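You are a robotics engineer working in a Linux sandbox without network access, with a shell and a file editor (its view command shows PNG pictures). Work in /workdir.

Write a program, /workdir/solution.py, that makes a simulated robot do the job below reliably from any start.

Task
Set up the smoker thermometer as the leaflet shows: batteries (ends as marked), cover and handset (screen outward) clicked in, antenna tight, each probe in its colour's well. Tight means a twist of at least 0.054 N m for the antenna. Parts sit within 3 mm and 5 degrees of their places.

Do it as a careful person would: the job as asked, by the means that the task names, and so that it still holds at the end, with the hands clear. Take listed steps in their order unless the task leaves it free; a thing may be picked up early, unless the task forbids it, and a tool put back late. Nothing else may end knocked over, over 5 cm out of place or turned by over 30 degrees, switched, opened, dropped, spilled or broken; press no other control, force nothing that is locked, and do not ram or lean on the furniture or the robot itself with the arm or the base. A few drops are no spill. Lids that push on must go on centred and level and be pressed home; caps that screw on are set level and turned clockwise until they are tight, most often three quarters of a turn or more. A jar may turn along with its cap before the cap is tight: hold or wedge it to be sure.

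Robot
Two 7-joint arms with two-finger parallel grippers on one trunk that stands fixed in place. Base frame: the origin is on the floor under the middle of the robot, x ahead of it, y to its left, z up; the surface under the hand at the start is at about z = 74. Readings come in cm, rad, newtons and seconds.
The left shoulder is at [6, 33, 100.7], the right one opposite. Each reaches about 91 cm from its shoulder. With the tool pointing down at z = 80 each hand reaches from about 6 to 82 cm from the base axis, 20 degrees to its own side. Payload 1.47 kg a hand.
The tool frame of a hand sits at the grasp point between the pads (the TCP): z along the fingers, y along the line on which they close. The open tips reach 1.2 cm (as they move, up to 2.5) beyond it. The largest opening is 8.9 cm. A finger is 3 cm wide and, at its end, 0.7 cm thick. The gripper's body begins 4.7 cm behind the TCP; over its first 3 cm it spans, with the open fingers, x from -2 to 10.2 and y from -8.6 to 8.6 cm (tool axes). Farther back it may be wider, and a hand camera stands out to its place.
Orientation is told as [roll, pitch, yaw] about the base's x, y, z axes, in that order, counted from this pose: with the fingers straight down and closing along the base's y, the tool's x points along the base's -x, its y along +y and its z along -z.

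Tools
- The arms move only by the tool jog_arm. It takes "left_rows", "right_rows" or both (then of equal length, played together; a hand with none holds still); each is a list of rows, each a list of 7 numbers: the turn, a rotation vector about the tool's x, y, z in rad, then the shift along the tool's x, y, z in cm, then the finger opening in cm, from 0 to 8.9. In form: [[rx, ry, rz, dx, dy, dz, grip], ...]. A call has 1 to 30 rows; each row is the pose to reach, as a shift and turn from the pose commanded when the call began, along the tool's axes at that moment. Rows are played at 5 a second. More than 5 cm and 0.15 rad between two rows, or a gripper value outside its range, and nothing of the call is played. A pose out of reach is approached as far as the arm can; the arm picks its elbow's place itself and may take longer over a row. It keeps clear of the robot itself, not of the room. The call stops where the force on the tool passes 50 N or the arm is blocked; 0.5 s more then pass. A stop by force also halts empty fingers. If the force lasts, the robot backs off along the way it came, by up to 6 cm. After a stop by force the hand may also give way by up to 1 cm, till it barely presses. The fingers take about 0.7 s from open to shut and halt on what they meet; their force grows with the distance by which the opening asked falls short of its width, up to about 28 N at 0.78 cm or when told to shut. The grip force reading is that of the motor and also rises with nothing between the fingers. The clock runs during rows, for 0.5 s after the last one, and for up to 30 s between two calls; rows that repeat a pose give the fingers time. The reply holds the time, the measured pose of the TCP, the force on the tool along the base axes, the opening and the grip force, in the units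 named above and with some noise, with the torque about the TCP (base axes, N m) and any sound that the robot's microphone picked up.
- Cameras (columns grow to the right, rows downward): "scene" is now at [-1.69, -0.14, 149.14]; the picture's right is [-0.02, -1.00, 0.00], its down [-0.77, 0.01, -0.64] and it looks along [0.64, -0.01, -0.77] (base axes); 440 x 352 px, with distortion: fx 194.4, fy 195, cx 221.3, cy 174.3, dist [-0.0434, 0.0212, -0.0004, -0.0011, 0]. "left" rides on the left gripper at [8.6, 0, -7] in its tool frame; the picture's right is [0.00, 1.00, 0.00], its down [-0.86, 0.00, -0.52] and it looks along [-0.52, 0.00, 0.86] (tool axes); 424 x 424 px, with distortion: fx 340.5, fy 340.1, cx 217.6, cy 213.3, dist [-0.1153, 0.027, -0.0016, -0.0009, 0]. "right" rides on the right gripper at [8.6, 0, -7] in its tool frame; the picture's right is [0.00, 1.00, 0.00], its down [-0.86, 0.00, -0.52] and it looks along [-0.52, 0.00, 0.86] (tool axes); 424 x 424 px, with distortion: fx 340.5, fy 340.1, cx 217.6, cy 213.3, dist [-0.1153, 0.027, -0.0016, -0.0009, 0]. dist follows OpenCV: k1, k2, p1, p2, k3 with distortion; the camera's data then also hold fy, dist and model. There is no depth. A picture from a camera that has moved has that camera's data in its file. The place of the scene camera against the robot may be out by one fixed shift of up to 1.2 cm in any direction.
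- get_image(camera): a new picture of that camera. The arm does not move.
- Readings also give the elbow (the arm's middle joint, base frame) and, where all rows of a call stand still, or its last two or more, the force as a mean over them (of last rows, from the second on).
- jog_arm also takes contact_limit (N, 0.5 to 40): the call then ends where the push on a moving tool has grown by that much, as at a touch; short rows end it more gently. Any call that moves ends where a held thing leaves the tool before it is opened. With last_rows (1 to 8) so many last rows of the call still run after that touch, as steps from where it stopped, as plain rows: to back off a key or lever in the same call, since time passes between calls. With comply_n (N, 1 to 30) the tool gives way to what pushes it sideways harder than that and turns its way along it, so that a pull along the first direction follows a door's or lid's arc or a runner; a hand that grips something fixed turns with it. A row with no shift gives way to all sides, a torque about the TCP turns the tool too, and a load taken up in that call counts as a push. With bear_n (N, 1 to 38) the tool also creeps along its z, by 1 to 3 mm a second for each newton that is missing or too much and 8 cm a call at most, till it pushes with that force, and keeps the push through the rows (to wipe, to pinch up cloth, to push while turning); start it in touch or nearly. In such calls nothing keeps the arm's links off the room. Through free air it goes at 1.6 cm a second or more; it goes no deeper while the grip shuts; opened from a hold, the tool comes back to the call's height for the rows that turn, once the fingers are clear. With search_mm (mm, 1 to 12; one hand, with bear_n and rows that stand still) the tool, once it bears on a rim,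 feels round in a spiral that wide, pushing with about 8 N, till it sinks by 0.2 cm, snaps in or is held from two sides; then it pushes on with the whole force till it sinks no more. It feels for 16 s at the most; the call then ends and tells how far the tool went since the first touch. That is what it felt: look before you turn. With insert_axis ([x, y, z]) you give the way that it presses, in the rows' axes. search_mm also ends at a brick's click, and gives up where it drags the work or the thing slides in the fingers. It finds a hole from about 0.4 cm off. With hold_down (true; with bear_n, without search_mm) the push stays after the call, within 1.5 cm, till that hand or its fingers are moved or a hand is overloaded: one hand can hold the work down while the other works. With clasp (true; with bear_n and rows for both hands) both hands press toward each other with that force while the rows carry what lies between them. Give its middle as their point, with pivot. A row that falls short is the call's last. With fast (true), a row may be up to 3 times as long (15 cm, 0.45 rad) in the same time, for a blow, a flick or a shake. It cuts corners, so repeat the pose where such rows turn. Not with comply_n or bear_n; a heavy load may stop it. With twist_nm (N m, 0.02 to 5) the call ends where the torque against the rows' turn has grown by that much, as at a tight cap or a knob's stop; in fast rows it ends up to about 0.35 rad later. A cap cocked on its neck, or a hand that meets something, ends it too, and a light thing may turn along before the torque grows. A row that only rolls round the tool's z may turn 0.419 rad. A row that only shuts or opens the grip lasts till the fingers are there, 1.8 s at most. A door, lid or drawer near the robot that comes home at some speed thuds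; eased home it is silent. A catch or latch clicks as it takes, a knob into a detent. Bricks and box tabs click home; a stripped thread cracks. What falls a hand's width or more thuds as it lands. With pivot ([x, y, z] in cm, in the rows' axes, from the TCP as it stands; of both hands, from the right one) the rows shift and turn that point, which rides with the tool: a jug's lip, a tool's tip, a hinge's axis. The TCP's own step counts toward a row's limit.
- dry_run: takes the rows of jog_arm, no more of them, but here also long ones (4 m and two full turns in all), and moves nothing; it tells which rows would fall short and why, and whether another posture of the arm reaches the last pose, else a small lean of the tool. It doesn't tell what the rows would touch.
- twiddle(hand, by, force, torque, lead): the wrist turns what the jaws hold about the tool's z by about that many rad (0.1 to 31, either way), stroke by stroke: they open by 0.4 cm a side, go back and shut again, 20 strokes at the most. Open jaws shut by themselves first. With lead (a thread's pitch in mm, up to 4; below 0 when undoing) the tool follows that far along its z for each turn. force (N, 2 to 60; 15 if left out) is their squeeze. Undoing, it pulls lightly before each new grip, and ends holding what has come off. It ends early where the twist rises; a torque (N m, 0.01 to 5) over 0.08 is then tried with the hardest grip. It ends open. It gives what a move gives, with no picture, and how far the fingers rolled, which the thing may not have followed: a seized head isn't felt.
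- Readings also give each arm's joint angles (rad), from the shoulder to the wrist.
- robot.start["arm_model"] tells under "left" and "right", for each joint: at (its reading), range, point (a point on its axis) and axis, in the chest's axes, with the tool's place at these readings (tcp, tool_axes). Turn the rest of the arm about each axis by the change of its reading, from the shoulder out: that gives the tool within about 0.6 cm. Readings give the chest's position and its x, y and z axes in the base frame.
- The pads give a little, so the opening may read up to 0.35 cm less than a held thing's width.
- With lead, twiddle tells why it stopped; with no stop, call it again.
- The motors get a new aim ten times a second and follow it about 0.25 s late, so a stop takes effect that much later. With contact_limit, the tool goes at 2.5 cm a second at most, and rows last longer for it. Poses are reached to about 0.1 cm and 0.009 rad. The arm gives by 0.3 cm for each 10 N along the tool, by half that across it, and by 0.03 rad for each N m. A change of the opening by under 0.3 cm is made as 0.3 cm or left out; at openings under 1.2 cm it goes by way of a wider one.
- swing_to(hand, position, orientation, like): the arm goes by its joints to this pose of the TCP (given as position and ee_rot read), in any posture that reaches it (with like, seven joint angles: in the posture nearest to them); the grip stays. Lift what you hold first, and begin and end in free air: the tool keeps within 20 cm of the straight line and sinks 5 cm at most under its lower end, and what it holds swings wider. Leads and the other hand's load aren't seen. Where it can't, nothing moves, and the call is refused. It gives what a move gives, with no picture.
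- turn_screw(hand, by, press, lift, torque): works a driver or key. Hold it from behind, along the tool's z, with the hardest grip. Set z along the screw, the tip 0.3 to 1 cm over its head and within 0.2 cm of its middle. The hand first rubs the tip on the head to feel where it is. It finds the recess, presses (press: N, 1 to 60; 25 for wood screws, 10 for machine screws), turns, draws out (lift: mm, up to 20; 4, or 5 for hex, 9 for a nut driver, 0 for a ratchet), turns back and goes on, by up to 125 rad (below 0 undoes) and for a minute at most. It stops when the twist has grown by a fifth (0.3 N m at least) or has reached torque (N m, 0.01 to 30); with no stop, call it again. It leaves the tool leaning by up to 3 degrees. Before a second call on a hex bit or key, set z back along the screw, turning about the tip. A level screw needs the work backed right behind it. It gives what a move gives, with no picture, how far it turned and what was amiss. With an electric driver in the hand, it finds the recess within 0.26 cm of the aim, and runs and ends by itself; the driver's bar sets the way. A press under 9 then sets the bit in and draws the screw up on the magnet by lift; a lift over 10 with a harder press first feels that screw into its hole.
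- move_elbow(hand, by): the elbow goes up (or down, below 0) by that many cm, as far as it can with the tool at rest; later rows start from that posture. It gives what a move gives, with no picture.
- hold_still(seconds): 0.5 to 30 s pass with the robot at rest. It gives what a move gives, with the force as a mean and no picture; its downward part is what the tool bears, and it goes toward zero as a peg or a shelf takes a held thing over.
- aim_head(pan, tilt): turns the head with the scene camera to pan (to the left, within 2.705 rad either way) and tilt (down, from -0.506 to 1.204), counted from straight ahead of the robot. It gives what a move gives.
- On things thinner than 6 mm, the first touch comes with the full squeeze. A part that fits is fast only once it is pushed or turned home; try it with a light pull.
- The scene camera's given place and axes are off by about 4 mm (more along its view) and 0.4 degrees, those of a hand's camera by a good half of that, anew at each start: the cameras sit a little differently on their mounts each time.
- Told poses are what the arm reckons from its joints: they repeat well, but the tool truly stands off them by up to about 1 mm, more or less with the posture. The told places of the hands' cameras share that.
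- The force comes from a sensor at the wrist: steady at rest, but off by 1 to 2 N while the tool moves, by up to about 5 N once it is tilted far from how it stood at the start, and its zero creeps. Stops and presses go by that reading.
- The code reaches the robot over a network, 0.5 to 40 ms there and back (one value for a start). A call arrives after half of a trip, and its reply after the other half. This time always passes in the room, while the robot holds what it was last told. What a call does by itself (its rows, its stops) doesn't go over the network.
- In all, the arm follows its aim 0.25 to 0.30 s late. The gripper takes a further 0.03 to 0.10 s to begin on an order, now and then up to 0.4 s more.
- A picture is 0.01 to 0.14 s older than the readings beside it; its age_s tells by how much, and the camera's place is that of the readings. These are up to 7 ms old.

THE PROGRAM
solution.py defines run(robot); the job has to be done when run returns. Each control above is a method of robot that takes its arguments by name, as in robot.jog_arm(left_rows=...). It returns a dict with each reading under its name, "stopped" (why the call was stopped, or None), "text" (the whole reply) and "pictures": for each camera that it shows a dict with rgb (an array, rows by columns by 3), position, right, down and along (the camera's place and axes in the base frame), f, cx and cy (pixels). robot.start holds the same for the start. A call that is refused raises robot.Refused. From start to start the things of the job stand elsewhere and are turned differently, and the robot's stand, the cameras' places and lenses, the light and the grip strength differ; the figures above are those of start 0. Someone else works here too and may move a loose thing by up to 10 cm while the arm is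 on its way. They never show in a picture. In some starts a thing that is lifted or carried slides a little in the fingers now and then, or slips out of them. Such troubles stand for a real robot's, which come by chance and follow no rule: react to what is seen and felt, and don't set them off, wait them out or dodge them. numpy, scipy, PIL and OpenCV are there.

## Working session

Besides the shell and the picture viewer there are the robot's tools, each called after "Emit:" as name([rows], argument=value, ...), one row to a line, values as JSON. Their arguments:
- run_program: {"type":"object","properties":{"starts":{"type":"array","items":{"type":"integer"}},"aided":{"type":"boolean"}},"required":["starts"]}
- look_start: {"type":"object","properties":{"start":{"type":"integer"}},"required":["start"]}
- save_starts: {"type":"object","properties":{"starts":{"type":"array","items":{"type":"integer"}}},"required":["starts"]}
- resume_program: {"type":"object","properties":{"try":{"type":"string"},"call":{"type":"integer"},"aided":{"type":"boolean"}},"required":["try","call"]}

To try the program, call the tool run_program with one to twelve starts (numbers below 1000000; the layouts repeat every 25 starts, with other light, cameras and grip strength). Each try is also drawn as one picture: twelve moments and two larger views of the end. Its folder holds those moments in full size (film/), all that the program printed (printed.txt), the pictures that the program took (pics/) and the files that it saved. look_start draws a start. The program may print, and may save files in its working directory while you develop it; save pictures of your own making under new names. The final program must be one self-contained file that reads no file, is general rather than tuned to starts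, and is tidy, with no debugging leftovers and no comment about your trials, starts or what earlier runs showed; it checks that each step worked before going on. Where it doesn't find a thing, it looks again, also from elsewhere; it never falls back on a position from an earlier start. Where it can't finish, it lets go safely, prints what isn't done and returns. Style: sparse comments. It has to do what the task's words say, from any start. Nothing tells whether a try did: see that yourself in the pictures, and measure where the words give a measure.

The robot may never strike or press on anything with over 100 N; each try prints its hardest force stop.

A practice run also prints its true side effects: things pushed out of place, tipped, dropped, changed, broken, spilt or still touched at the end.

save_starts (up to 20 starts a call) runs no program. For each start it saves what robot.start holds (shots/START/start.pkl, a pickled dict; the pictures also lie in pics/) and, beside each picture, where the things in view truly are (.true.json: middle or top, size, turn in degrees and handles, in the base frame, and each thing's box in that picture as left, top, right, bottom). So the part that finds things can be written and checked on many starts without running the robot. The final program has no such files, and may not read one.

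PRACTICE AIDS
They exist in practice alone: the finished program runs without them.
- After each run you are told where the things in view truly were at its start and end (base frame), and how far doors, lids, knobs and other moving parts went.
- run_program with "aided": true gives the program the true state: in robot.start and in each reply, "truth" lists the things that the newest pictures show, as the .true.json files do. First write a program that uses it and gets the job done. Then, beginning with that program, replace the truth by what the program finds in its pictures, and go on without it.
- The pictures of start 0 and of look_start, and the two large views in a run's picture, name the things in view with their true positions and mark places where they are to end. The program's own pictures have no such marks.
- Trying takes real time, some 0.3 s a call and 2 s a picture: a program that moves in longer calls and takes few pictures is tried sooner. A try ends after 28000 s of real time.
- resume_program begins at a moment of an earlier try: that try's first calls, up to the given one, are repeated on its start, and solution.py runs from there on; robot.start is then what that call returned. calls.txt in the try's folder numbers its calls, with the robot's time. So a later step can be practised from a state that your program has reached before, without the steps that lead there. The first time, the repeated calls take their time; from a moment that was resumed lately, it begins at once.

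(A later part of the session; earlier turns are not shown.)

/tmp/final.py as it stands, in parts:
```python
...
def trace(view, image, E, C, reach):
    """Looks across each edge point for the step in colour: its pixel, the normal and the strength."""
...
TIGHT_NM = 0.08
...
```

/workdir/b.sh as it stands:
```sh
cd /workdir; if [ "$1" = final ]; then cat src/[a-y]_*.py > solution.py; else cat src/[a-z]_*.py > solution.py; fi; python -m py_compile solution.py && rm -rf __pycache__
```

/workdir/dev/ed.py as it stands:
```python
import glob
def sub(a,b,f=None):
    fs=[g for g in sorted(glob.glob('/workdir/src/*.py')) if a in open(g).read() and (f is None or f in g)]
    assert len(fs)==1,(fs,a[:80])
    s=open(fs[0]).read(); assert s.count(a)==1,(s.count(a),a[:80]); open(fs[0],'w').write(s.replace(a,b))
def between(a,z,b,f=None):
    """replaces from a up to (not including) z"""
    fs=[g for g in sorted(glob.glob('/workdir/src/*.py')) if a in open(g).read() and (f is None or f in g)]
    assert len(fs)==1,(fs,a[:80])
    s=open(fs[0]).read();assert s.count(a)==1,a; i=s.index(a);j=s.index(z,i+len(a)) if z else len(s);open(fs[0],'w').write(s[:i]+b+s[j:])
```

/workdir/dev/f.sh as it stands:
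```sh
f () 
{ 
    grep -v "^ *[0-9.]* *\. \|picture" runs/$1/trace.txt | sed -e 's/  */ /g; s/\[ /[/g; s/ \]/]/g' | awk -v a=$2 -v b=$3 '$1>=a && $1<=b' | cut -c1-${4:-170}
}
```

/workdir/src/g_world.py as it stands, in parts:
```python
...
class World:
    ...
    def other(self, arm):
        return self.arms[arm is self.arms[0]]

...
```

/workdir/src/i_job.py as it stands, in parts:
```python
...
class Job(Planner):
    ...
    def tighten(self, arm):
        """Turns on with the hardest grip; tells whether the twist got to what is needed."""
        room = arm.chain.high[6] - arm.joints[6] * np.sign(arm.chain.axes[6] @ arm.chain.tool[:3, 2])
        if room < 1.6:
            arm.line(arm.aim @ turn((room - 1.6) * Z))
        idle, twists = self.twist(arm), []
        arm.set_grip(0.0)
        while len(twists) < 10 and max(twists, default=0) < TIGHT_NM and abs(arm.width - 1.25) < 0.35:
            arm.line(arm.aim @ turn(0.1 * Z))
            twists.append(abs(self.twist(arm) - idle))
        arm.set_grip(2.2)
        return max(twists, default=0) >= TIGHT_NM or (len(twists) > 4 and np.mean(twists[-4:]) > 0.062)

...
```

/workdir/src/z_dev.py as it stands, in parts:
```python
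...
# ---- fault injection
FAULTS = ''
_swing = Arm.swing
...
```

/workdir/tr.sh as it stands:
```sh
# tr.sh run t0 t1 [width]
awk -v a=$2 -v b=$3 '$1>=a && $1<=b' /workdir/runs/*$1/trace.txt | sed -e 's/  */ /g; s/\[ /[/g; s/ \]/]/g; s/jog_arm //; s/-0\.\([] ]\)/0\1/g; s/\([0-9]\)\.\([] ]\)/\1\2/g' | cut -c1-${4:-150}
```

View /workdir/v/a.png

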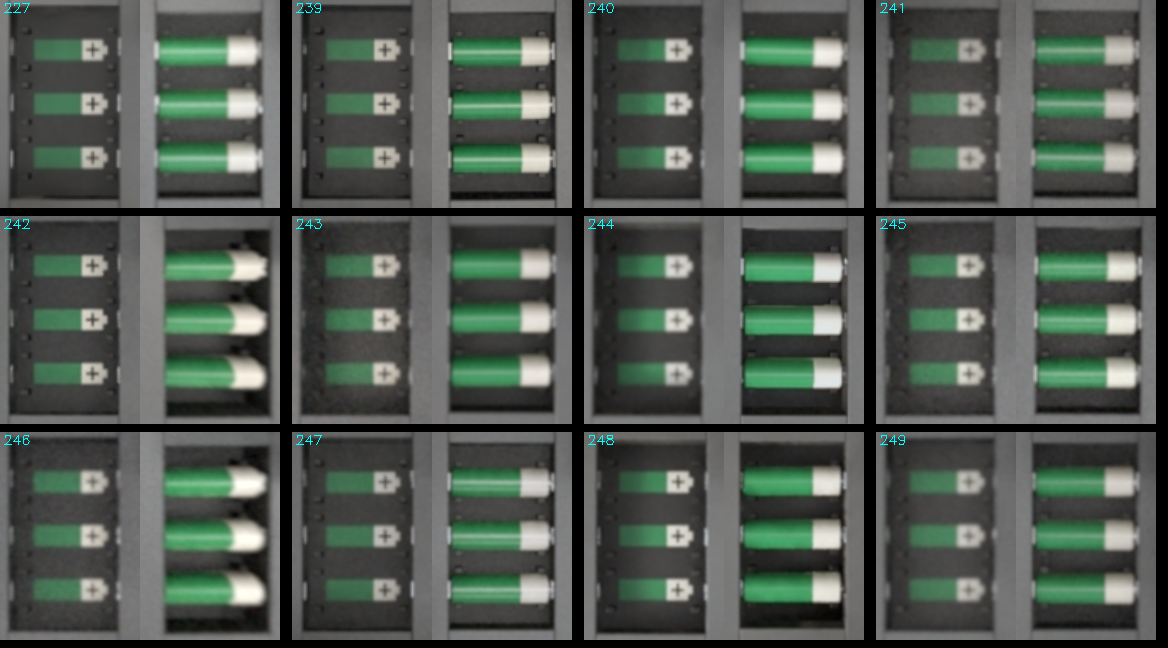

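```bash
cd /workdir && cat > dev/check.py <<'E'
import glob,re,sys
for f in sorted(sum((glob.glob(f'/workdir/runs/{a}_*/trace.txt') for a in sys.argv[1:]),[])):
    cur=None;snaps={};tw=[];other=[];fmax=0
    for l in open(f):
        m=re.search(r'>install (.*)',l)
        if m: cur=m.group(1).strip()
        if 'heard' in l:
            h=l[l.index('heard'):].strip()
            if 'snap' in h or 'click' in h: snaps[cur]=snaps.get(cur,0)+1
            else: other.append((cur,h[7:]))
        m=re.search(r'<twist (\S+)',l)
        if m: tw.append(float(m.group(1)))
        m=re.search(r'F\[([^\]]*)\]',l)
        if m: fmax=max(fmax,sum(float(x)**2 for x in m.group(1).split())**.5)
    print(f.split('/')[-2],snaps,tw,other,'Fmax %.0f'%fmax)
E
python dev/check.py 042 043; grep -A3 "twiddle" runs/043_start249/trace.txt | cut -c1-330 | head -20
```

```text
042_start227 {} [] [] Fmax 2
042_start228 {'battery': 3, 'cover': 1, 'handset': 1} [-0.01, -0.09] [] Fmax 21
042_start229 {'battery': 3, 'cover': 1, 'handset': 1} [-0.01, -0.01, -0.09, -0.12] [] Fmax 18
042_start230 {'battery': 3, 'cover': 1, 'handset': 1} [0.01, -0.14] [] Fmax 18
042_start231 {'battery': 3, 'cover': 1, 'handset': 1} [0.0, -0.07, -0.07, -0.06, -0.12] [] Fmax 19
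042_start232 {'battery': 3, 'cover': 1, 'handset': 1} [0.01, -0.02, -0.05, -0.08] [] Fmax 19
042_start233 {'battery': 3, 'cover': 1, 'handset': 1} [-0.02, -0.05, -0.06, -0.08, -0.15] [] Fmax 20
042_start234 {'battery': 3, 'cover': 1, 'handset': 1} [0.0, -0.06, -0.06, -0.04, -0.03, -0.09] [('yellow probe', 'thud'), ('handset', 'thud')] Fmax 18
042_start235 {'battery': 3, 'cover': 1, 'handset': 1} [0.0, -0.07, -0.07, -0.09] [] Fmax 19
042_start236 {'battery': 3, 'cover': 1, 'handset': 1} [0.0, 0.0, -0.04, -0.06, -0.11] [] Fmax 19
042_start237 {'battery': 3, 'cover': 1, 'handset': 1} [0.02, -0.06] [] Fmax 19
042_start238 {'battery': 3, 'cover': 1, 'handset': 1} [-0.01, -0.07, -0.05, -0.11] [] Fmax 19
043_start227 {'battery': 3, 'cover': 1, 'handset': 1} [-0.01, -0.12] [] Fmax 18
043_start239 {'battery': 3, 'cover': 1, 'handset': 1} [-0.02, -0.09, -0.07, -0.11] [] Fmax 18
043_start240 {'battery': 3, 'cover': 1, 'handset': 1} [-0.02, -0.04, -0.05, 0.01, -0.13] [] Fmax 17
043_start241 {'battery': 3, 'cover': 1, 'handset': 1} [0.01, -0.05, -0.06, -0.05, -0.12] [] Fmax 17
043_start242 {'battery': 3, 'cover': 1, 'handset': 1} [0.01, 0.02, -0.06, -0.07, -0.12] [] Fmax 19
043_start243 {'battery': 3, 'cover': 1, 'handset': 1} [0.01, -0.03, -0.04, -0.05, -0.16] [] Fmax 17
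043_start244 {'battery': 3, 'cover': 1, 'handset': 1} [0.0, -0.04, -0.07, -0.09] [] Fmax 17
043_start245 {'battery': 3, 'cover': 1, 'handset': 1} [-0.02, -0.06, -0.05, -0.08, -0.15] [] Fmax 23
043_start246 {'battery': 3, 'cover': 1, 'handset': 1} [0.0, -0.05, -0.04, -0.03, -0.03, -0.14] [] Fmax 19
043_start247 {'battery': 3, 'cover': 1, 'handset': 1} [0.0, -0.04, -0.06, -0.2] [] Fmax 20
043_start248 {'battery': 3, 'cover': 1, 'handset': 1} [0.0, -0.03, -0.02, -0.05, -0.1] [] Fmax 21
043_start249 {'battery': 3, 'cover': 1, 'handset': 1} [-0.0, -0.05, -0.03, -0.1] [] Fmax 20
 391.2   . twiddle l   p[63.18 19.22 85.  ] w1.96 F[ 0.2 -0.1 -0.2]  
 391.2   time_s: 391.2 | left_position: [63.18, 19.22, 85.0] | left_ee_rot: [0.009, 0.009, -0.363] | left_force: [0.2, -0.1, -0.2] | left_mean force: [0.06, -0.05, -0.25] | left_torque: [0.04, 0.04, 0.01] | left_grip_width: 1.96 | left_finger_force: 0.1 | left_joint angles: [-0.326, 0.641, 0.703, 1.658, -0.48, 1.03, -2.969]
 423.7   . twiddle l   p[63.16 19.28 84.95] w1.96 F[ 0.1 -0.2 -0.2] the twist at the wrist rose to the torque asked for 
 423.7   time_s: 423.7 | left_position: [63.16, 19.28, 84.95] | left_ee_rot: [-0.002, -0.005, 2.676] | left_force: [0.1, -0.2, -0.2] | left_mean force: [0.17, -0.17, -0.2] | left_torque: [0.06, 0.03, 0.01] | left_grip_width: 1.96 | left_finger_force: 0.0 | left_joint angles: [0.115, 0.522, 0.143, 1.681, -0.091, 0.951, -0.17
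 423.7   >tighten left
 425.0     . hold_still r   p[ 29.98 -40.96 108.72] w8.88 F[-0.1  0.   0.1]  
```

```bash
cd /workdir && grep -n -i -A12 "twiddle" runs/042_start237/calls.txt | cut -c1-200 | head -30; grep -A14 ">tighten" runs/042_start237/trace.txt | cut -c1-160
cat > solution.py <<'E'
import numpy as np
def run(robot):
    s='left'
    def read(n=4):
        return [robot.hold_still(seconds=0.8)[s+'_torque'][2] for _ in range(n)]
    print('idle',read(8))
    robot.jog_arm(left_rows=[[0,0,0,0,0,0,0]])
    print('shut',read())
    for k in range(14):
        r=robot.jog_arm(left_rows=[[0,0,0.04,0,0,0,0]])
        t=read();print(k,r[s+'_ee_rot'][2],t,round(np.mean(t),3),[l for l in r['text'].splitlines() if 'heard' in l])
        if abs(np.mean(t))>0.22: break
    robot.jog_arm(left_rows=[[0,0,0,0,0,0,2.4]])
    print('open',read())
E
```

```text
223:223 406.4 s twiddle
224:224 438.9 s twiddle
225-225 440.2 s hold_still
226-226 441.1 s jog_arm
227-227 441.9 s jog_arm
228-228 443.2 s hold_still
229-229 444.1 s jog_arm
230-230 445.0 s jog_arm
231-231 446.6 s jog_arm
232-232 449.1 s swing_to
233-233 450.0 s jog_arm
234-234 450.0 s get_image
235-235 451.5 s jog_arm
236-236 452.8 s jog_arm
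 438.9   >tighten left
 440.2     . hold_still r   p[ 30.03 -40.94 108.75] w8.88 F[0.3 0.3 0.2]  
 440.2    <twist 0.02 
 441.1    . jog_arm l 1  p[62.   19.56 85.02] w1.29 F[ 0.   0.2 -0.2]  
 441.9    . jog_arm l 1  p[62.   19.56 85.02] w1.29 F[ 0.  -0.4 -0.2]  
 443.2     . hold_still r   p[ 30.03 -40.94 108.75] w8.88 F[0.4 0.1 0.2]  
 443.2    <twist -0.06 
 444.1    . jog_arm l 1  p[62.   19.56 85.02] w2.16 F[0. 0. 0.]  
 444.1   <tighten True 
 445.0   . jog_arm l 1  p[62.   19.56 85.02] w2.55 F[ 0.  -0.1 -0.2]  
 446.6   . jog_arm l 5  p[62.07 19.54 90.53] w2.55 F[-0.1 -0.1 -0.5]  
 446.6 >install red probe
 446.6  >bring red probe
 446.6   >pick red probe
 446.6    <plan_pick Choice(4.4 left T([ 62.9  -10.91  87.92] x[ 0.95 -0.17  0.28] z[ 0.27 -0.05 -0.96]) open 2.7) 
```

Emit:
resume_program(try="042_start237", call=229)

```text
start 237: the program ran to its end; ended at 551 s after 88 calls; force stops 0; side effects: none; picture: runs/044_start237/film.png
truly, at the start (base frame, cm): red probe middle [63.7, -11.0, 81.6], turned -90.0 degrees; yellow probe middle [63.7, -19.0, 81.6], turned -90.0 degrees; green probe middle [63.7, -7.0, 81.6], turned -90.0 degrees; blue probe middle [63.7, -15.0, 81.6], turned -90.0 degrees; battery middle [64.6, 37.7, 75.9], turned -88.0 degrees; battery middle [70.4, 34.6, 75.9], turned 116.0 degrees; battery cover middle [56.2, 40.5, 76.3], turned 124.0 degrees; antenna middle [67.7, 27.0, 79.1], turned -90.0 degrees; handset middle [47.3, 0.0, 76.1], turned 165.0 degrees
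truly, at the end (base frame, cm): red probe middle [63.7, -11.0, 81.6], turned -90.0 degrees; yellow probe middle [63.7, -19.0, 81.6], turned -90.0 degrees; green probe middle [63.7, -7.0, 81.6], turned -90.0 degrees; blue probe middle [63.7, -15.0, 81.6], turned -90.0 degrees; battery cover middle [58.2, 14.1, 78.4], turned -88.0 degrees; antenna middle [62.0, 19.6, 81.9], turned -88.0 degrees; handset middle [47.3, 0.0, 76.1], turned 165.0 degrees; thermometer dock middle [58.4, 9.6, 80.4], turned -88.0 degrees; cream prep board middle [59.2, 9.5, 79.2], turned -90.0 degrees; thermometer leaflet middle [86.2, 8.3, 87.3], turned -87.0 degrees
idle [-0.01, -0.02, -0.01, -0.02, -0.01, -0.02, -0.02, -0.02]
shut [0.05, 0.06, 0.04, 0.01]
0 2.585 [0.01, 0.01, 0.0, 0.0] 0.005 []
1 2.546 [0.05, 0.08, 0.06, 0.05] 0.06 []
2 2.505 [0.04, 0.03, 0.02, 0.01] 0.025 []
3 2.462 [0.07, 0.06, 0.04, 0.03] 0.05 []
4 2.427 [0.07, 0.06, 0.04, 0.03] 0.05 []
5 2.387 [0.09, 0.07, 0.06, 0.05] 0.068 []
6 2.347 [0.12, 0.1, 0.09, 0.08] 0.098 []
7 2.307 [0.1, 0.08, 0.07, 0.07] 0.08 []
8 2.267 [0.09, 0.08, 0.07, 0.06] 0.075 []
9 2.225 [0.08, 0.08, 0.06, 0.06] 0.07 []
10 2.189 [0.07, 0.06, 0.05, 0.04] 0.055 []
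11 2.148 [0.06, 0.05, 0.04, 0.03] 0.045 []
12 2.1 [0.02, 0.02, 0.02, 0.01] 0.017 []
13 2.066 [0.04, 0.02, 0.01, 0.0] 0.017 []
open [-0.02, -0.02, -0.02, -0.02]
```

```bash
cd /workdir && cat > solution.py <<'E'
import numpy as np
def run(robot):
    s='left'
    def read(n=2):
        return [robot.hold_still(seconds=0.5)[s+'_torque'][2] for _ in range(n)]
    print('idle',read(3))
    robot.jog_arm(left_rows=[[0,0,0,0,0,0,0]])
    print('shut',read())
    for k in range(24):
        r=robot.jog_arm(left_rows=[[0,0,-0.05,0,0,0,0]])
        print(k,r[s+'_ee_rot'][2],r[s+'_torque'][2],read(1),r[s+'_grip_width'])
        if k%8==7:
            robot.jog_arm(left_rows=[[0,0,0,0,0,0,2.2]]);robot.jog_arm(left_rows=[[0,0,.4,0,0,0,2.2]]);print('open',read(1));robot.jog_arm(left_rows=[[0,0,0,0,0,0,0]])
    print('forward')
    for k in range(32):
        r=robot.jog_arm(left_rows=[[0,0,0.05,0,0,0,0]])
        print(k,r[s+'_ee_rot'][2],r[s+'_torque'][2],read(1),r[s+'_grip_width'])
    robot.jog_arm(left_rows=[[0,0,0,0,0,0,2.4]])
    print('open',read())
E
```

```text
(no output)
```

Emit:
resume_program(try="042_start237", call=229)

```text
start 237: the program ran to its end; ended at 562 s after 133 calls; force stops 0; side effects: none; picture: runs/045_start237/film.png
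truly, at the start (base frame, cm): red probe middle [63.7, -11.0, 81.6], turned -90.0 degrees; yellow probe middle [63.7, -19.0, 81.6], turned -90.0 degrees; green probe middle [63.7, -7.0, 81.6], turned -90.0 degrees; blue probe middle [63.7, -15.0, 81.6], turned -90.0 degrees; battery middle [64.6, 37.7, 75.9], turned -88.0 degrees; battery middle [70.4, 34.6, 75.9], turned 116.0 degrees; battery cover middle [56.2, 40.5, 76.3], turned 124.0 degrees; antenna middle [67.7, 27.0, 79.1], turned -90.0 degrees; handset middle [47.3, 0.0, 76.1], turned 165.0 degrees
truly, at the end (base frame, cm): red probe middle [63.7, -11.0, 81.6], turned -90.0 degrees; yellow probe middle [63.7, -19.0, 81.6], turned -90.0 degrees; green probe middle [63.7, -7.0, 81.6], turned -90.0 degrees; blue probe middle [63.7, -15.0, 81.6], turned -90.0 degrees; battery cover middle [58.2, 14.1, 78.4], turned -88.0 degrees; antenna middle [62.0, 19.6, 81.9], turned -88.0 degrees; handset middle [47.3, 0.0, 76.1], turned 165.0 degrees; thermometer dock middle [58.4, 9.6, 80.4], turned -88.0 degrees; cream prep board middle [59.2, 9.5, 79.2], turned -90.0 degrees; thermometer leaflet middle [86.2, 8.3, 87.3], turned -87.0 degrees
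idle [-0.02, -0.01, -0.01]
shut [0.02, 0.01]
0 2.67 -0.1 [-0.09] 1.29
1 2.716 -0.06 [-0.05] 1.29
2 2.768 -0.08 [-0.07] 1.29
3 2.817 -0.07 [-0.05] 1.29
4 2.869 -0.05 [-0.05] 1.29
5 2.917 -0.03 [-0.02] 1.29
6 2.967 -0.04 [-0.03] 1.29
7 3.02 -0.04 [-0.02] 1.29
open [-0.01]
8 2.668 -0.03 [-0.03] 1.32
9 2.717 -0.02 [-0.01] 1.32
10 2.77 -0.02 [-0.02] 1.32
11 2.822 -0.02 [0.0] 1.32
12 2.869 -0.02 [-0.03] 1.32
13 2.92 -0.01 [-0.01] 1.32
14 2.969 -0.03 [-0.02] 1.32
15 3.016 -0.02 [-0.02] 1.32
open [-0.02]
16 2.669 -0.02 [-0.02] 1.32
17 2.721 -0.02 [-0.01] 1.32
18 2.768 -0.03 [-0.02] 1.32
19 2.82 -0.02 [-0.01] 1.32
20 2.868 -0.03 [-0.03] 1.32
21 2.917 -0.02 [-0.02] 1.32
22 2.971 -0.03 [-0.02] 1.32
23 3.014 -0.01 [-0.01] 1.32
open [-0.01]
forward
0 2.569 0.0 [0.0] 1.29
1 2.52 0.01 [0.01] 1.29
2 2.471 0.0 [0.0] 1.29
3 2.417 0.0 [-0.01] 1.29
4 2.368 -0.02 [-0.02] 1.29
5 2.32 -0.01 [-0.03] 1.29
6 2.271 -0.01 [-0.01] 1.29
7 2.222 -0.01 [-0.01] 1.29
8 2.168 -0.01 [-0.01] 1.29
9 2.124 0.0 [-0.01] 1.29
10 2.072 -0.02 [-0.01] 1.29
11 2.024 -0.01 [-0.01] 1.29
12 1.97 -0.01 [-0.02] 1.29
13 1.922 0.0 [-0.01] 1.29
14 1.868 -0.02 [-0.02] 1.29
15 1.824 -0.02 [-0.03] 1.29
16 1.772 -0.02 [0.0] 1.29
17 1.724 -0.01 [-0.01] 1.29
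18 1.672 0.01 [0.02] 1.29
19 1.625 0.01 [0.0] 1.29
20 1.574 0.02 [0.02] 1.29
21 1.526 0.03 [0.02] 1.29
22 1.476 0.05 [0.04] 1.29
23 1.42 0.05 [0.06] 1.29
24 1.377 0.09 [0.08] 1.29
25 1.323 0.08 [0.05] 1.29
26 1.276 0.13 [0.11] 1.29
27 1.225 0.13 [0.15] 1.29
28 1.175 0.1 [0.04] 1.32
29 1.124 0.08 [0.08] 1.32
30 1.08 0.1 [0.06] 1.32
31 1.028 0.1 [0.09] 1.32
open [-0.01, -0.01]
```

```bash
cd /workdir && PYTHONPATH=dev python - <<'E'
from ed import *
sub("while len(twists) < 10 and max(twists, default=0) < TIGHT_NM and abs(arm.width - 1.25) < 0.35:",
    "while len(twists) < 10 and sum(twists[-2:]) < 2 * TIGHT_NM and abs(arm.width - 1.25) < 0.35:")
sub("FAULTS = ''","FAULTS = 'BCAH'")
E
sh b.sh
```

```text
(no output)
```

Emit:
run_program(starts=[250,251,252,253,254,255,256,257,258,259,260,261], aided=true)

```text
start 250: the program ran to its end; ended at 663 s after 421 calls; force stops 0; side effects: none; picture: runs/046_start250/film.png
truly, at the start (base frame, cm): yellow probe middle [63.7, -29.0, 81.6], turned -90.0 degrees; battery middle [40.4, 23.8, 74.7], turned -90.0 degrees; battery middle [46.3, 14.4, 75.6], turned -172.0 degrees; battery middle [68.5, 24.1, 75.9], turned 41.0 degrees; battery cover middle [56.9, 28.0, 76.3], turned 148.0 degrees; antenna middle [67.7, 17.0, 79.1], turned -90.0 degrees; handset middle [55.6, -34.1, 75.7], turned 15.0 degrees
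truly, at the end (base frame, cm): battery cover middle [59.2, 4.0, 78.4], turned -90.0 degrees; antenna middle [39.2, -0.5, 74.8], turned 3.0 degrees; handset middle [55.6, -34.2, 75.7], turned 15.0 degrees
the battery slipped; trying again
the cover slipped; trying again
the antenna slipped; trying again
found no free way for the arm; trying again
found no free way for the arm; trying again
found no free way for the arm; trying again
found no free way for the arm; trying again
found no free way for the arm; trying again
found no free way for the arm; trying again
found no free way for the arm; trying again
Stopped: found no free way for the arm. Not done: antenna, red probe, yellow probe, green probe, blue probe, handset.
t 663 cpu 131 pics 80 calls 341

start 251: the program ran to its end; ended at 893 s after 468 calls; force stops 0; side effects: none; picture: runs/046_start251/film.png
truly, at the start (base frame, cm): yellow probe middle [63.7, -34.0, 81.6], turned -90.0 degrees; blue probe middle [63.7, -30.0, 81.6], turned -90.0 degrees; battery middle [40.6, 5.4, 74.7], turned -72.0 degrees; battery middle [77.9, 27.7, 74.7], turned -42.0 degrees; battery middle [75.1, -5.4, 74.7], turned -92.0 degrees; battery cover middle [51.9, 22.4, 76.3], turned -23.0 degrees; antenna middle [67.7, 12.0, 79.1], turned -90.0 degrees; handset middle [57.0, -34.5, 76.1], turned 95.0 degrees
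truly, at the end (base frame, cm): red probe middle [63.7, -26.0, 81.6], turned -90.0 degrees; yellow probe middle [63.7, -34.0, 81.6], turned -90.0 degrees; blue probe middle [63.7, -30.0, 81.6], turned -90.0 degrees; battery cover middle [59.2, -1.0, 78.4], turned 90.0 degrees; antenna middle [60.9, 2.9, 78.8], turned 76.0 degrees; handset middle [57.0, -34.5, 76.1], turned 95.0 degrees
the battery slipped; trying again
the battery is not where it was; trying again
the cover slipped; trying again
the antenna is not where it was; trying again
the antenna is not where it was; trying again
the antenna is not where it was; trying again
the fingers missed the antenna; trying again
the antenna is not where it was; trying again
the fingers missed the antenna; trying again
the antenna is not where it was; trying again
the fingers missed the antenna; trying again
Stopped: the fingers missed the antenna. Not done: antenna, red probe, yellow probe, green probe, blue probe, handset.
t 893 cpu 218 pics 100 calls 368

start 252: the program ran to its end; ended at 973 s after 546 calls; force stops 0; side effects: none; picture: runs/046_start252/film.png
truly, at the start (base frame, cm): red probe middle [68.7, -31.0, 81.6], turned -90.0 degrees; yellow probe middle [68.7, -39.0, 81.6], turned -90.0 degrees; green probe middle [68.7, -27.0, 81.6], turned -90.0 degrees; blue probe middle [68.7, -35.0, 81.6], turned -90.0 degrees; battery middle [51.1, 4.6, 75.5], turned -3.0 degrees; battery middle [55.5, 15.0, 75.9], turned -105.0 degrees; battery middle [75.4, 14.1, 75.9], turned 82.0 degrees; battery cover middle [66.2, 16.0, 76.3], turned -90.0 degrees; antenna middle [72.7, 7.0, 79.1], turned -90.0 degrees; handset middle [62.5, -36.5, 76.1], turned -71.0 degrees; thermometer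 dock middle [64.2, -10.5, 80.4], turned -90.0 degrees; cream prep board middle [64.2, -10.5, 79.2], turned -90.0 degrees
truly, at the end (base frame, cm): red probe middle [68.2, -11.7, 82.9], turned -91.0 degrees; yellow probe middle [68.1, -14.5, 82.9], turned -61.0 degrees; green probe middle [68.1, -17.4, 82.9], turned -91.0 degrees; blue probe middle [68.0, -20.3, 82.9], turned -108.0 degrees; battery cover middle [64.0, -5.7, 78.4], turned -91.0 degrees; antenna middle [68.1, -0.5, 81.9], turned -120.0 degrees; handset middle [60.8, -15.9, 81.9], turned -92.0 degrees
the battery slipped; trying again
the fingers missed the battery; trying again
can't make out how the battery lies in the fingers; trying again
the cover slipped; trying again
the antenna slipped; trying again
the handset slipped; trying again
t 973 cpu 101 pics 96 calls 450

start 253: the program ran to its end; ended at 836 s after 486 calls; force stops 0; side effects: none; picture: runs/046_start253/film.png
truly, at the start (base frame, cm): red probe middle [68.7, -16.0, 81.6], turned -90.0 degrees; yellow probe middle [68.7, -24.0, 81.6], turned -90.0 degrees; green probe middle [68.7, -12.0, 81.6], turned -90.0 degrees; blue probe middle [68.7, -20.0, 81.6], turned -90.0 degrees; battery middle [59.0, 28.4, 75.9], turned -143.0 degrees; battery middle [52.8, 29.6, 75.9], turned 28.0 degrees; battery middle [74.9, 13.0, 75.9], turned -158.0 degrees; battery cover middle [71.2, 30.1, 76.3], turned -166.0 degrees; antenna middle [72.7, 22.0, 79.1], turned -90.0 degrees; handset middle [54.2, -25.0, 76.1], turned -116.0 degrees; thermometer dock middle [64.2, 4.5, 80.4], turned -90.0 degrees; cream prep board middle [64.2, 4.5, 79.2], turned -90.0 degrees
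truly, at the end (base frame, cm): red probe middle [68.3, 3.2, 82.9], turned -80.0 degrees; yellow probe middle [68.3, 0.2, 82.9], turned -20.0 degrees; green probe middle [68.3, -2.6, 82.9], turned -80.0 degrees; blue probe middle [68.4, -5.5, 82.9], turned -89.0 degrees; battery cover middle [64.0, 9.0, 78.4], turned -90.0 degrees; antenna middle [67.9, 14.3, 81.9], turned -89.0 degrees; handset middle [61.0, -1.3, 81.9], turned -90.0 degrees
the battery slipped; trying again
the cover slipped; trying again
the antenna slipped; trying again
the handset slipped; trying again
t 836 cpu 82 pics 87 calls 399

start 254: the program ran to its end; ended at 1057 s after 570 calls; force stops 0; side effects: none; picture: runs/046_start254/film.png
truly, at the start (base frame, cm): red probe middle [63.7, -11.0, 81.6], turned -90.0 degrees; yellow probe middle [63.7, -19.0, 81.6], turned -90.0 degrees; green probe middle [63.7, -7.0, 81.6], turned -90.0 degrees; blue probe middle [63.7, -15.0, 81.6], turned -90.0 degrees; battery middle [43.9, 29.4, 74.7], turned 65.0 degrees; battery middle [52.7, 31.8, 75.9], turned 74.0 degrees; battery middle [70.1, 23.4, 75.9], turned 179.0 degrees; battery cover middle [66.7, 34.7, 76.3], turned -115.0 degrees; antenna middle [67.7, 27.0, 79.1], turned -90.0 degrees; handset middle [48.8, 0.3, 76.1], turned -83.0 degrees; thermometer dock middle [59.2, 9.5, 80.4], turned -90.0 degrees; cream prep board middle [59.2, 9.5, 79.2], turned -90.0 degrees
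truly, at the end (base frame, cm): red probe middle [63.5, 8.2, 82.9], turned -89.0 degrees; yellow probe middle [63.5, 5.3, 82.9], turned -11.0 degrees; green probe middle [63.5, 2.4, 82.9], turned -91.0 degrees; blue probe middle [63.4, -0.4, 82.9], turned -81.0 degrees; battery cover middle [59.3, 14.2, 78.4], turned -90.0 degrees; antenna middle [63.4, 19.4, 81.9], turned -60.0 degrees; handset middle [56.2, 3.9, 81.9], turned -91.0 degrees
the battery slipped; trying again
the cover slipped; trying again
the antenna slipped; trying again
the antenna slipped; trying again
the handset slipped; trying again
t 1057 cpu 162 pics 108 calls 462

start 255: the program ran to its end; ended at 843 s after 461 calls; force stops 0; side effects: none; picture: runs/046_start255/film.png
truly, at the start (base frame, cm): red probe middle [68.7, -26.0, 81.6], turned -90.0 degrees; yellow probe middle [68.7, -34.0, 81.6], turned -90.0 degrees; green probe middle [68.7, -22.0, 81.6], turned -90.0 degrees; blue probe middle [68.7, -30.0, 81.6], turned -90.0 degrees; battery middle [62.2, 11.2, 76.3], turned 92.0 degrees; battery middle [52.7, 15.5, 75.9], turned 93.0 degrees; battery middle [74.3, 6.6, 75.9], turned 35.0 degrees; battery cover middle [75.0, 25.3, 75.7], turned -173.0 degrees; antenna middle [72.7, 12.0, 79.1], turned -90.0 degrees; handset middle [63.1, -27.1, 76.1], turned 6.0 degrees
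truly, at the end (base frame, cm): battery cover middle [64.0, -0.9, 78.4], turned -89.0 degrees; antenna middle [67.9, 4.5, 81.9], turned -89.0 degrees; handset middle [61.1, -11.3, 81.9], turned -89.0 degrees
the battery slipped; trying again
the cover slipped; trying again
the antenna slipped; trying again
the handset slipped; trying again
t 843 cpu 109 pics 84 calls 376

start 256: the program ran to its end; ended at 1078 s after 622 calls; force stops 0; side effects: none; picture: runs/046_start256/film.png
truly, at the start (base frame, cm): yellow probe middle [68.7, -29.0, 81.6], turned -90.0 degrees; green probe middle [68.7, -17.0, 81.6], turned -90.0 degrees; blue probe middle [68.7, -25.0, 81.6], turned -90.0 degrees; battery middle [59.3, 22.1, 75.9], turned 69.0 degrees; battery middle [57.0, 29.9, 75.9], turned 130.0 degrees; battery middle [74.3, 1.6, 75.9], turned 177.0 degrees; battery cover middle [75.1, 31.2, 75.7], turned -77.0 degrees; antenna middle [72.7, 17.0, 79.1], turned -90.0 degrees; handset middle [60.4, -15.2, 76.1], turned -85.0 degrees
truly, at the end (base frame, cm): red probe middle [68.0, -2.4, 82.9], turned -87.0 degrees; green probe middle [68.1, -8.2, 82.9], turned -88.0 degrees; blue probe middle [68.2, -11.1, 82.9], turned -76.0 degrees; battery cover middle [63.5, 3.4, 78.4], turned -88.0 degrees; antenna middle [67.4, 8.8, 81.9], turned -163.0 degrees; handset middle [60.8, -7.0, 81.9], turned -88.0 degrees
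the battery is not where it was; trying again
the battery slipped; trying again
the battery slipped; trying again
the fingers met something on the way to the battery; trying again
the fingers met something on the way to the battery; trying again
the fingers met something on the way to the battery; trying again
the cover slipped; trying again
the antenna slipped; trying again
the handset slipped; trying again
t 1078 cpu 148 pics 115 calls 507

start 257: the program ran to its end; ended at 902 s after 517 calls; force stops 0; side effects: none; picture: runs/046_start257/film.png
truly, at the start (base frame, cm): red probe middle [68.7, -21.0, 81.6], turned -90.0 degrees; yellow probe middle [68.7, -29.0, 81.6], turned -90.0 degrees; green probe middle [68.7, -17.0, 81.6], turned -90.0 degrees; blue probe middle [68.7, -25.0, 81.6], turned -90.0 degrees; battery middle [52.5, 23.5, 75.9], turned -17.0 degrees; battery middle [62.1, 17.0, 76.3], turned 90.0 degrees; battery middle [65.2, 18.2, 75.9], turned 102.0 degrees; battery cover middle [65.0, 29.2, 75.8], turned -6.0 degrees; antenna middle [72.7, 17.0, 79.1], turned -90.0 degrees; handset middle [55.9, -27.7, 76.1], turned -107.0 degrees
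truly, at the end (base frame, cm): red probe middle [68.1, -1.7, 82.9], turned -163.0 degrees; yellow probe middle [68.2, -4.5, 82.9], turned -58.0 degrees; green probe middle [68.3, -7.5, 82.9], turned -88.0 degrees; blue probe middle [68.4, -10.4, 82.9], turned -78.0 degrees; battery cover middle [63.6, 4.1, 78.4], turned 92.0 degrees; antenna middle [67.5, 9.5, 81.9], turned -88.0 degrees; handset middle [60.9, -6.3, 81.9], turned -89.0 degrees
the battery slipped; trying again
the cover slipped; trying again
the antenna slipped; trying again
the red probe slipped; trying again
the handset slipped; trying again
t 902 cpu 101 pics 95 calls 422

start 258: the program ran to its end; ended at 1228 s after 723 calls; force stops 0; side effects: none; picture: runs/046_start258/film.png
truly, at the start (base frame, cm): red probe middle [63.7, -26.0, 81.6], turned -90.0 degrees; yellow probe middle [63.7, -34.0, 81.6], turned -90.0 degrees; green probe middle [63.7, -22.0, 81.6], turned -90.0 degrees; blue probe middle [63.7, -30.0, 81.6], turned -90.0 degrees; battery middle [70.6, 21.5, 75.9], turned 154.0 degrees; battery middle [57.1, 12.0, 76.3], turned 90.0 degrees; battery middle [62.1, 12.0, 76.3], turned -90.0 degrees; battery cover middle [58.2, 22.4, 76.3], turned 83.0 degrees; antenna middle [67.7, 12.0, 79.1], turned -90.0 degrees; handset middle [46.0, -32.2, 75.8], turned 102.0 degrees
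truly, at the end (base frame, cm): red probe middle [63.3, -6.9, 82.9], turned -68.0 degrees; yellow probe middle [63.3, -9.8, 82.9], turned -179.0 degrees; green probe middle [63.3, -12.7, 82.9], turned -89.0 degrees; blue probe middle [63.3, -15.6, 82.9], turned -89.0 degrees; battery cover middle [58.9, -1.1, 78.4], turned -90.0 degrees; antenna middle [62.9, 4.2, 81.9], turned -23.0 degrees; handset middle [56.0, -11.4, 81.9], turned -90.0 degrees
the battery slipped; trying again
the cover slipped; trying again
the fingers missed the cover; trying again
the fingers missed the cover; trying again
the fingers missed the cover; trying again
the fingers missed the cover; trying again
the fingers missed the cover; trying again
the cover slipped; trying again
can't make out how the antenna lies in the fingers; trying again
the antenna is not where it was; trying again
the antenna is not where it was; trying again
the handset slipped; trying again
t 1228 cpu 120 pics 133 calls 590

start 259: the program ran to its end; ended at 876 s after 480 calls; force stops 0; side effects: none; picture: runs/046_start259/film.png
truly, at the start (base frame, cm): red probe middle [63.7, -21.0, 81.6], turned -90.0 degrees; yellow probe middle [63.7, -29.0, 81.6], turned -90.0 degrees; green probe middle [63.7, -17.0, 81.6], turned -90.0 degrees; blue probe middle [63.7, -25.0, 81.6], turned -90.0 degrees; battery middle [50.1, 24.0, 75.9], turned 97.0 degrees; battery middle [57.1, 17.0, 76.3], turned 90.0 degrees; battery middle [69.8, -3.1, 75.9], turned -87.0 degrees; battery cover middle [58.2, 28.9, 75.8], turned -178.0 degrees; antenna middle [67.7, 17.0, 79.1], turned -90.0 degrees; handset middle [46.4, -13.2, 75.9], turned 91.0 degrees; thermometer dock middle [59.2, -0.5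, 80.4], turned -90.0 degrees; cream prep board middle [59.2, -0.5, 79.2], turned -90.0 degrees
truly, at the end (base frame, cm): red probe middle [62.8, -1.6, 82.9], turned -88.0 degrees; yellow probe middle [62.9, -4.5, 82.9], turned -178.0 degrees; green probe middle [63.0, -7.5, 82.9], turned -87.0 degrees; blue probe middle [63.2, -10.3, 82.9], turned -87.0 degrees; battery cover middle [58.2, 4.1, 78.4], turned 92.0 degrees; antenna middle [62.0, 9.5, 81.9], turned -88.0 degrees; handset middle [55.7, -6.4, 81.9], turned -88.0 degrees
the battery slipped; trying again
the cover slipped; trying again
the antenna slipped; trying again
the handset slipped; trying again
t 876 cpu 104 pics 85 calls 395

start 260: the program ran to its end; ended at 747 s after 434 calls; force stops 0; side effects: none; picture: runs/046_start260/film.png
truly, at the start (base frame, cm): blue probe middle [63.7, -30.0, 81.6], turned -90.0 degrees; battery middle [62.0, 21.5, 75.9], turned 107.0 degrees; battery middle [68.6, 24.1, 75.9], turned 164.0 degrees; battery middle [68.2, 18.8, 75.9], turned -14.0 degrees; battery cover middle [49.0, 21.0, 75.8], turned -94.0 degrees; antenna middle [67.7, 12.0, 79.1], turned -90.0 degrees; handset middle [48.8, -21.5, 76.1], turned 143.0 degrees
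truly, at the end (base frame, cm): red probe middle [63.7, -26.0, 81.6], turned -90.0 degrees; yellow probe middle [63.7, -34.0, 81.6], turned -90.0 degrees; green probe middle [63.7, -22.0, 81.6], turned -90.0 degrees; blue probe middle [63.7, -30.0, 81.6], turned -90.0 degrees; battery middle [56.5, -0.9, 77.1], turned -90.0 degrees; battery middle [59.2, -0.9, 77.1], turned -90.0 degrees; battery middle [61.9, -0.9, 77.1], turned -90.0 degrees; battery cover middle [40.9, -4.9, 75.1], turned 175.0 degrees; antenna middle [67.7, 12.0, 79.1], turned -90.0 degrees; handset middle [48.8, -21.5, 76.1], turned 143.0 degrees
the battery slipped; trying again
the cover slipped; trying again
the fingers missed the cover; trying again
the fingers missed the cover; trying again
the fingers missed the cover; trying again
the fingers missed the cover; trying again
the fingers missed the cover; trying again
the fingers missed the cover; trying again
the fingers missed the cover; trying again
Stopped: the fingers missed the cover. Not done: cover, antenna, red probe, yellow probe, green probe, blue probe, handset.
found no free way for the arm
t 747 cpu 129 pics 78 calls 355

start 261: the program ran to its end; ended at 1281 s after 732 calls; force stops 0; side effects: none; picture: runs/046_start261/film.png
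truly, at the start (base frame, cm): red probe middle [63.7, -16.0, 81.6], turned -90.0 degrees; yellow probe middle [63.7, -24.0, 81.6], turned -90.0 degrees; green probe middle [63.7, -12.0, 81.6], turned -90.0 degrees; blue probe middle [63.7, -20.0, 81.6], turned -90.0 degrees; battery middle [48.3, 28.5, 75.9], turned -54.0 degrees; battery middle [57.1, 22.0, 76.3], turned 90.0 degrees; battery middle [69.3, 13.6, 75.9], turned 93.0 degrees; battery cover middle [68.6, 33.7, 75.8], turned -166.0 degrees; antenna middle [67.7, 22.0, 79.1], turned -90.0 degrees; handset middle [48.8, -0.8, 76.1], turned -4.0 degrees
truly, at the end (base frame, cm): red probe middle [63.4, 3.2, 82.9], turned -89.0 degrees; yellow probe middle [63.4, 0.2, 82.9], turned 0.0 degrees; green probe middle [63.5, -2.7, 82.9], turned -90.0 degrees; blue probe middle [63.5, -5.5, 82.9], turned -89.0 degrees; battery cover middle [59.0, 9.0, 78.4], turned -89.0 degrees; antenna middle [62.9, 14.4, 81.9], turned -93.0 degrees; handset middle [56.1, -1.3, 81.9], turned -89.0 degrees
the battery slipped; trying again
the fingers met something on the way to the battery; trying again
the fingers met something on the way to the battery; trying again
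the fingers met something on the way to the battery; trying again
the fingers met something on the way to the battery; trying again
the fingers met something on the way to the battery; trying again
the fingers missed the battery; trying again
the cover is not where it was; trying again
the cover slipped; trying again
the antenna slipped; trying again
the handset slipped; trying again
t 1281 cpu 239 pics 137 calls 594
```

```bash
cd /workdir && . dev/f.sh; grep -n INJECT runs/046_start250/trace.txt; t=$(grep "INJECT drop antenna" runs/046_start250/trace.txt | awk '{print $1}'); sh tr.sh 046_start250 $t 520 200 | head -90
```

```text
130: 112.9     INJECT drop battery u 0.32
355: 295.4     INJECT drop cover u 0.69
451: 359.1     INJECT drop antenna u 0.80
 359.1 . swing_to l p[64.32 10.89 91.36] w1.31 F[0.3 0.2 0.1] 
 359.1 INJECT drop antenna u 0.80
 360.5 . l 3 p[64.26 10.84 91.4] w2.28 F[0.3 0.1 0.2] 
 361.4 . l 1 p[64.26 10.85 91.4] w0.00 F[0.3 0.2 0.1] 
 362.4 . hold_still r p[29.99 -40.95 108.7] w8.87 F[0 0.1 -0.2] 
 362.4 !line_up Slipped('the antenna slipped')
 362.4 !insert Slipped('the antenna slipped')
 362.4 !bring Slipped('the antenna slipped')
 362.4 !install Slipped('the antenna slipped')
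 362.4 >recover antenna
 363.6 . l 1 p[64.26 10.85 91.4] w3.00 F[0.1 0.1 -0.1] 
 365.8 . swing_to l p[59.15 1.63 99.23] w3.00 F[0 -0.2 0.1] 
 367.2 . l 1 p[59.15 1.64 99.24] w8.87 F[0.2 -0.1 0.1] 
 367.2 picture 48 left
 367.2 <refit_dock None T([59.24 -0.39 75.2] x[1 0 0] z[0 0 1])
 367.2 >install antenna
 367.2 >find antenna
 367.2 >inspect antenna [63.22 9.43 81.89] [T([63.23 9.42 77.99] x[1 0 0] z[0 0 1])]
 369.6 . swing_to l p[63.13 17.28 97.35] w8.87 F[0.2 0.3 0.6] 
 369.6 picture 49 left
 369.6 <inspect False None
 369.6 >inspect_dock antenna
 371.5 . swing_to l p[53.61 1.62 98.48] w8.87 F[-0.5 0.9 0.4] 
 372.5 . l 2 p[53.68 1.63 98.6] w8.87 F[-0.2 0.5 0.5] 
 372.5 picture 50 left
 374.3 . swing_to l p[59.08 12.16 96.34] w8.87 F[0.2 0.3 0.5] 
 375.3 . l 2 p[59.22 12.16 96.47] w8.87 F[0.2 0.3 0.1] 
 375.3 picture 51 left
 375.3 <inspect_dock True T([64.41 12.37 76.13] x[0 -0.07 -1] z[0.01 1 -0.07])
 375.3 <find None T([64.41 12.37 76.13] x[0 -0.07 -1] z[0.01 1 -0.07])
 375.3 >bring antenna
 375.3 >pick antenna
 375.3 <plan_pick Choice(18.3 left T([64.42 13.32 78.32] x[0.01 1 -0.07] z[0 -0.07 -1]) open 3.4) 
 375.3 >hover left T([64.42 13.32 78.32] x[0.01 1 -0.07] z[0 -0.07 -1]) 3.40
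 381.6 . l 1 p[59.22 12.16 96.46] w3.40 F[0.1 0.4 0.1] 
 382.9 . swing_to l p[64.41 13.73 84.3] w3.40 F[0.6 0.2 0.6] 
 382.9 picture 52 left
 382.9 >confirm antenna view52
 382.9 <confirm None T([64.3 12.48 76.34] x[0 0.02 -1] z[0 1 0.02])
 382.9 <plan_pick Choice(17.8 left T([64.3 12.84 78.59] x[0 1 0.02] z[0 0.02 -1]) open 3.4) 
 382.9 >close_in left T([64.3 12.84 78.59] x[0 1 0.02] z[0 0.02 -1])
 384.7 . l 4 p[64.29 12.73 82.13] w3.40 F[0.1 0.3 0.3] 
 386.5 . l 6 3.5 p[64.27 12.82 79.75] w3.40 F[0 0.2 0.3] 
 388.2 . l 6 3 p[64.32 12.84 78.59] w3.40 F[0.3 0.3 0.6] 
 388.2 <close_in True 
 388.2 >take left antenna grasp T([64.3 12.84 78.59] x[0 1 0.02] z[0 0.02 -1])
 389.4 . l 1 p[64.31 12.85 78.57] w1.81 F[0.4 0.5 0.4] 
 391.5 . l 8 14 p[64.3 12.82 82.66] w1.81 F[0.1 0.2 -0.1] 
 391.5 >insert left
 391.5 >line_up left
 391.5 <insert False 
 391.5 >lay_down left
 391.5 <plan_rest Choice(1.4 left T([39.2 -3.92 77.25] x[0 1 -0.05] z[0 -0.05 -1]) open 3.0) 
 393.4 . swing_to l p[64.27 12.92 87.54] w1.81 F[0.3 0.3 -0.1] 
 395.6 . swing_to l p[39.26 -3.9 81.26] w1.81 F[0.1 0.3 0] 
 397.8 . l 8 2.5 p[39.28 -3.9 79.84] w1.81 F[0.1 0.4 0] 
 399.1 . l 4 3.5 p[39.28 -3.94 78.05] w1.81 F[0.3 0.4 0] 
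 400.7 . l 7 2.5 p[39.28 -3.97 77.52] w1.77 F[0.2 0.3 -0.2] stopped in row 5 (left hand): the force on the tool changed by as much as was asked; the commanded pose now lies on the row's line, as far a
 401.9 . l 4 2.5 p[39.29 -3.93 77.43] w1.77 F[0.2 0.1 0.2] stopped in row 3 (left hand): the force on the tool changed by as much as was asked; the commanded pose now lies on the row's line, as far al
 401.9 >let_go left 1.20
 402.8 . l 1 p[39.29 -3.93 77.42] w3.00 F[0.3 0.2 0] 
 404.1 . l 4 p[39.25 -3.67 82] w3.00 F[-0.1 0.5 0.2] 
 404.1 >find antenna
 404.1 >inspect antenna [39.28 -0.56 75] [T([39.29 -4.45 75.21] x[0 -0.05 -1] z[0 1 -0.05])]
 406.1 . swing_to l p[39.34 -5.87 91.48] w3.00 F[0.2 -0.1 -0.6] 
 407.3 . l 1 p[39.29 -5.87 91.51] w8.87 F[0.1 0.2 -0.1] 
 407.3 picture 53 left
 411.5 . swing_to l p[30.02 40.94 108.66] w8.87 F[0.5 0.6 -0.1] 
 414.4 . swing_to r p[47.25 -0.42 90.64] w8.87 F[-0.1 0 -0.2] 
 414.4 picture 54 right
 414.4 <inspect True T([39.95 -4.58 75.02] x[0 -0.05 -1] z[-0.03 1 -0.05])
 414.4 <find None T([39.95 -4.58 75.02] x[0 -0.05 -1] z[-0.03 1 -0.05])
 414.4 >pick antenna
 414.4 <plan_pick Choice(7.5 right T([39.8 0.58 77.25] x[-0.03 0.84 -0.54] z[0.02 -0.54 -0.84]) open 2.9) 
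 414.4 >hover right T([39.8 0.58 77.25] x[-0.03 0.84 -0.54] z[0.02 -0.54 -0.84]) 3.00
 424.8 . r 1 p[47.22 -0.27 90.66] w2.96 F[-0.1 -0.1 -0.4] 
 426.7 . swing_to r p[39.72 3.84 82.26] w2.96 F[0.1 -0.1 -0.4] 
 426.7 picture 55 right
 426.7 >confirm antenna view55
 426.7 <confirm None T([39.95 -4.59 74.9] x[0 0 -1] z[-0.03 1 0])
 426.7 <plan_pick Choice(7.2 right T([39.79 0.45 77.39] x[-0.03 0.87 -0.5] z[0.02 -0.5 -0.87]) open 2.9) 
 428.0 . r 1 p[39.7 3.84 82.28] w2.96 F[0 -0.1 -0.4] 
 428.0 >close_in right T([39.79 0.45 77.39] x[-0.03 0.87 -0.5] z[0.02 -0.5 -0.87])
 429.3 . r 4 p[39.71 2.17 80.45] w2.96 F[0 0 -0.4] 
 431.1 . r 6 3.5 p[39.84 1.1 78.42] w2.96 F[-0.1 0 -0.2] 
 433.0 . r 7 3 p[39.76 0.47 77.35] w2.96 F[0 0.1 -0.2] 
 433.0 <close_in True 
 433.0 >take right antenna grasp T([39.79 0.45 77.39] x[-0.03 0.87 -0.5] z[0.02 -0.5 -0.87])
 434.2 . r 1 p[39.79 0.45 77.34] w1.27 F[-0.1 -0.1 -0.3] 
 435.9 . r 6 14 p[39.76 0.44 80.4] w1.27 F[0 -0.1 -0.6] 
```

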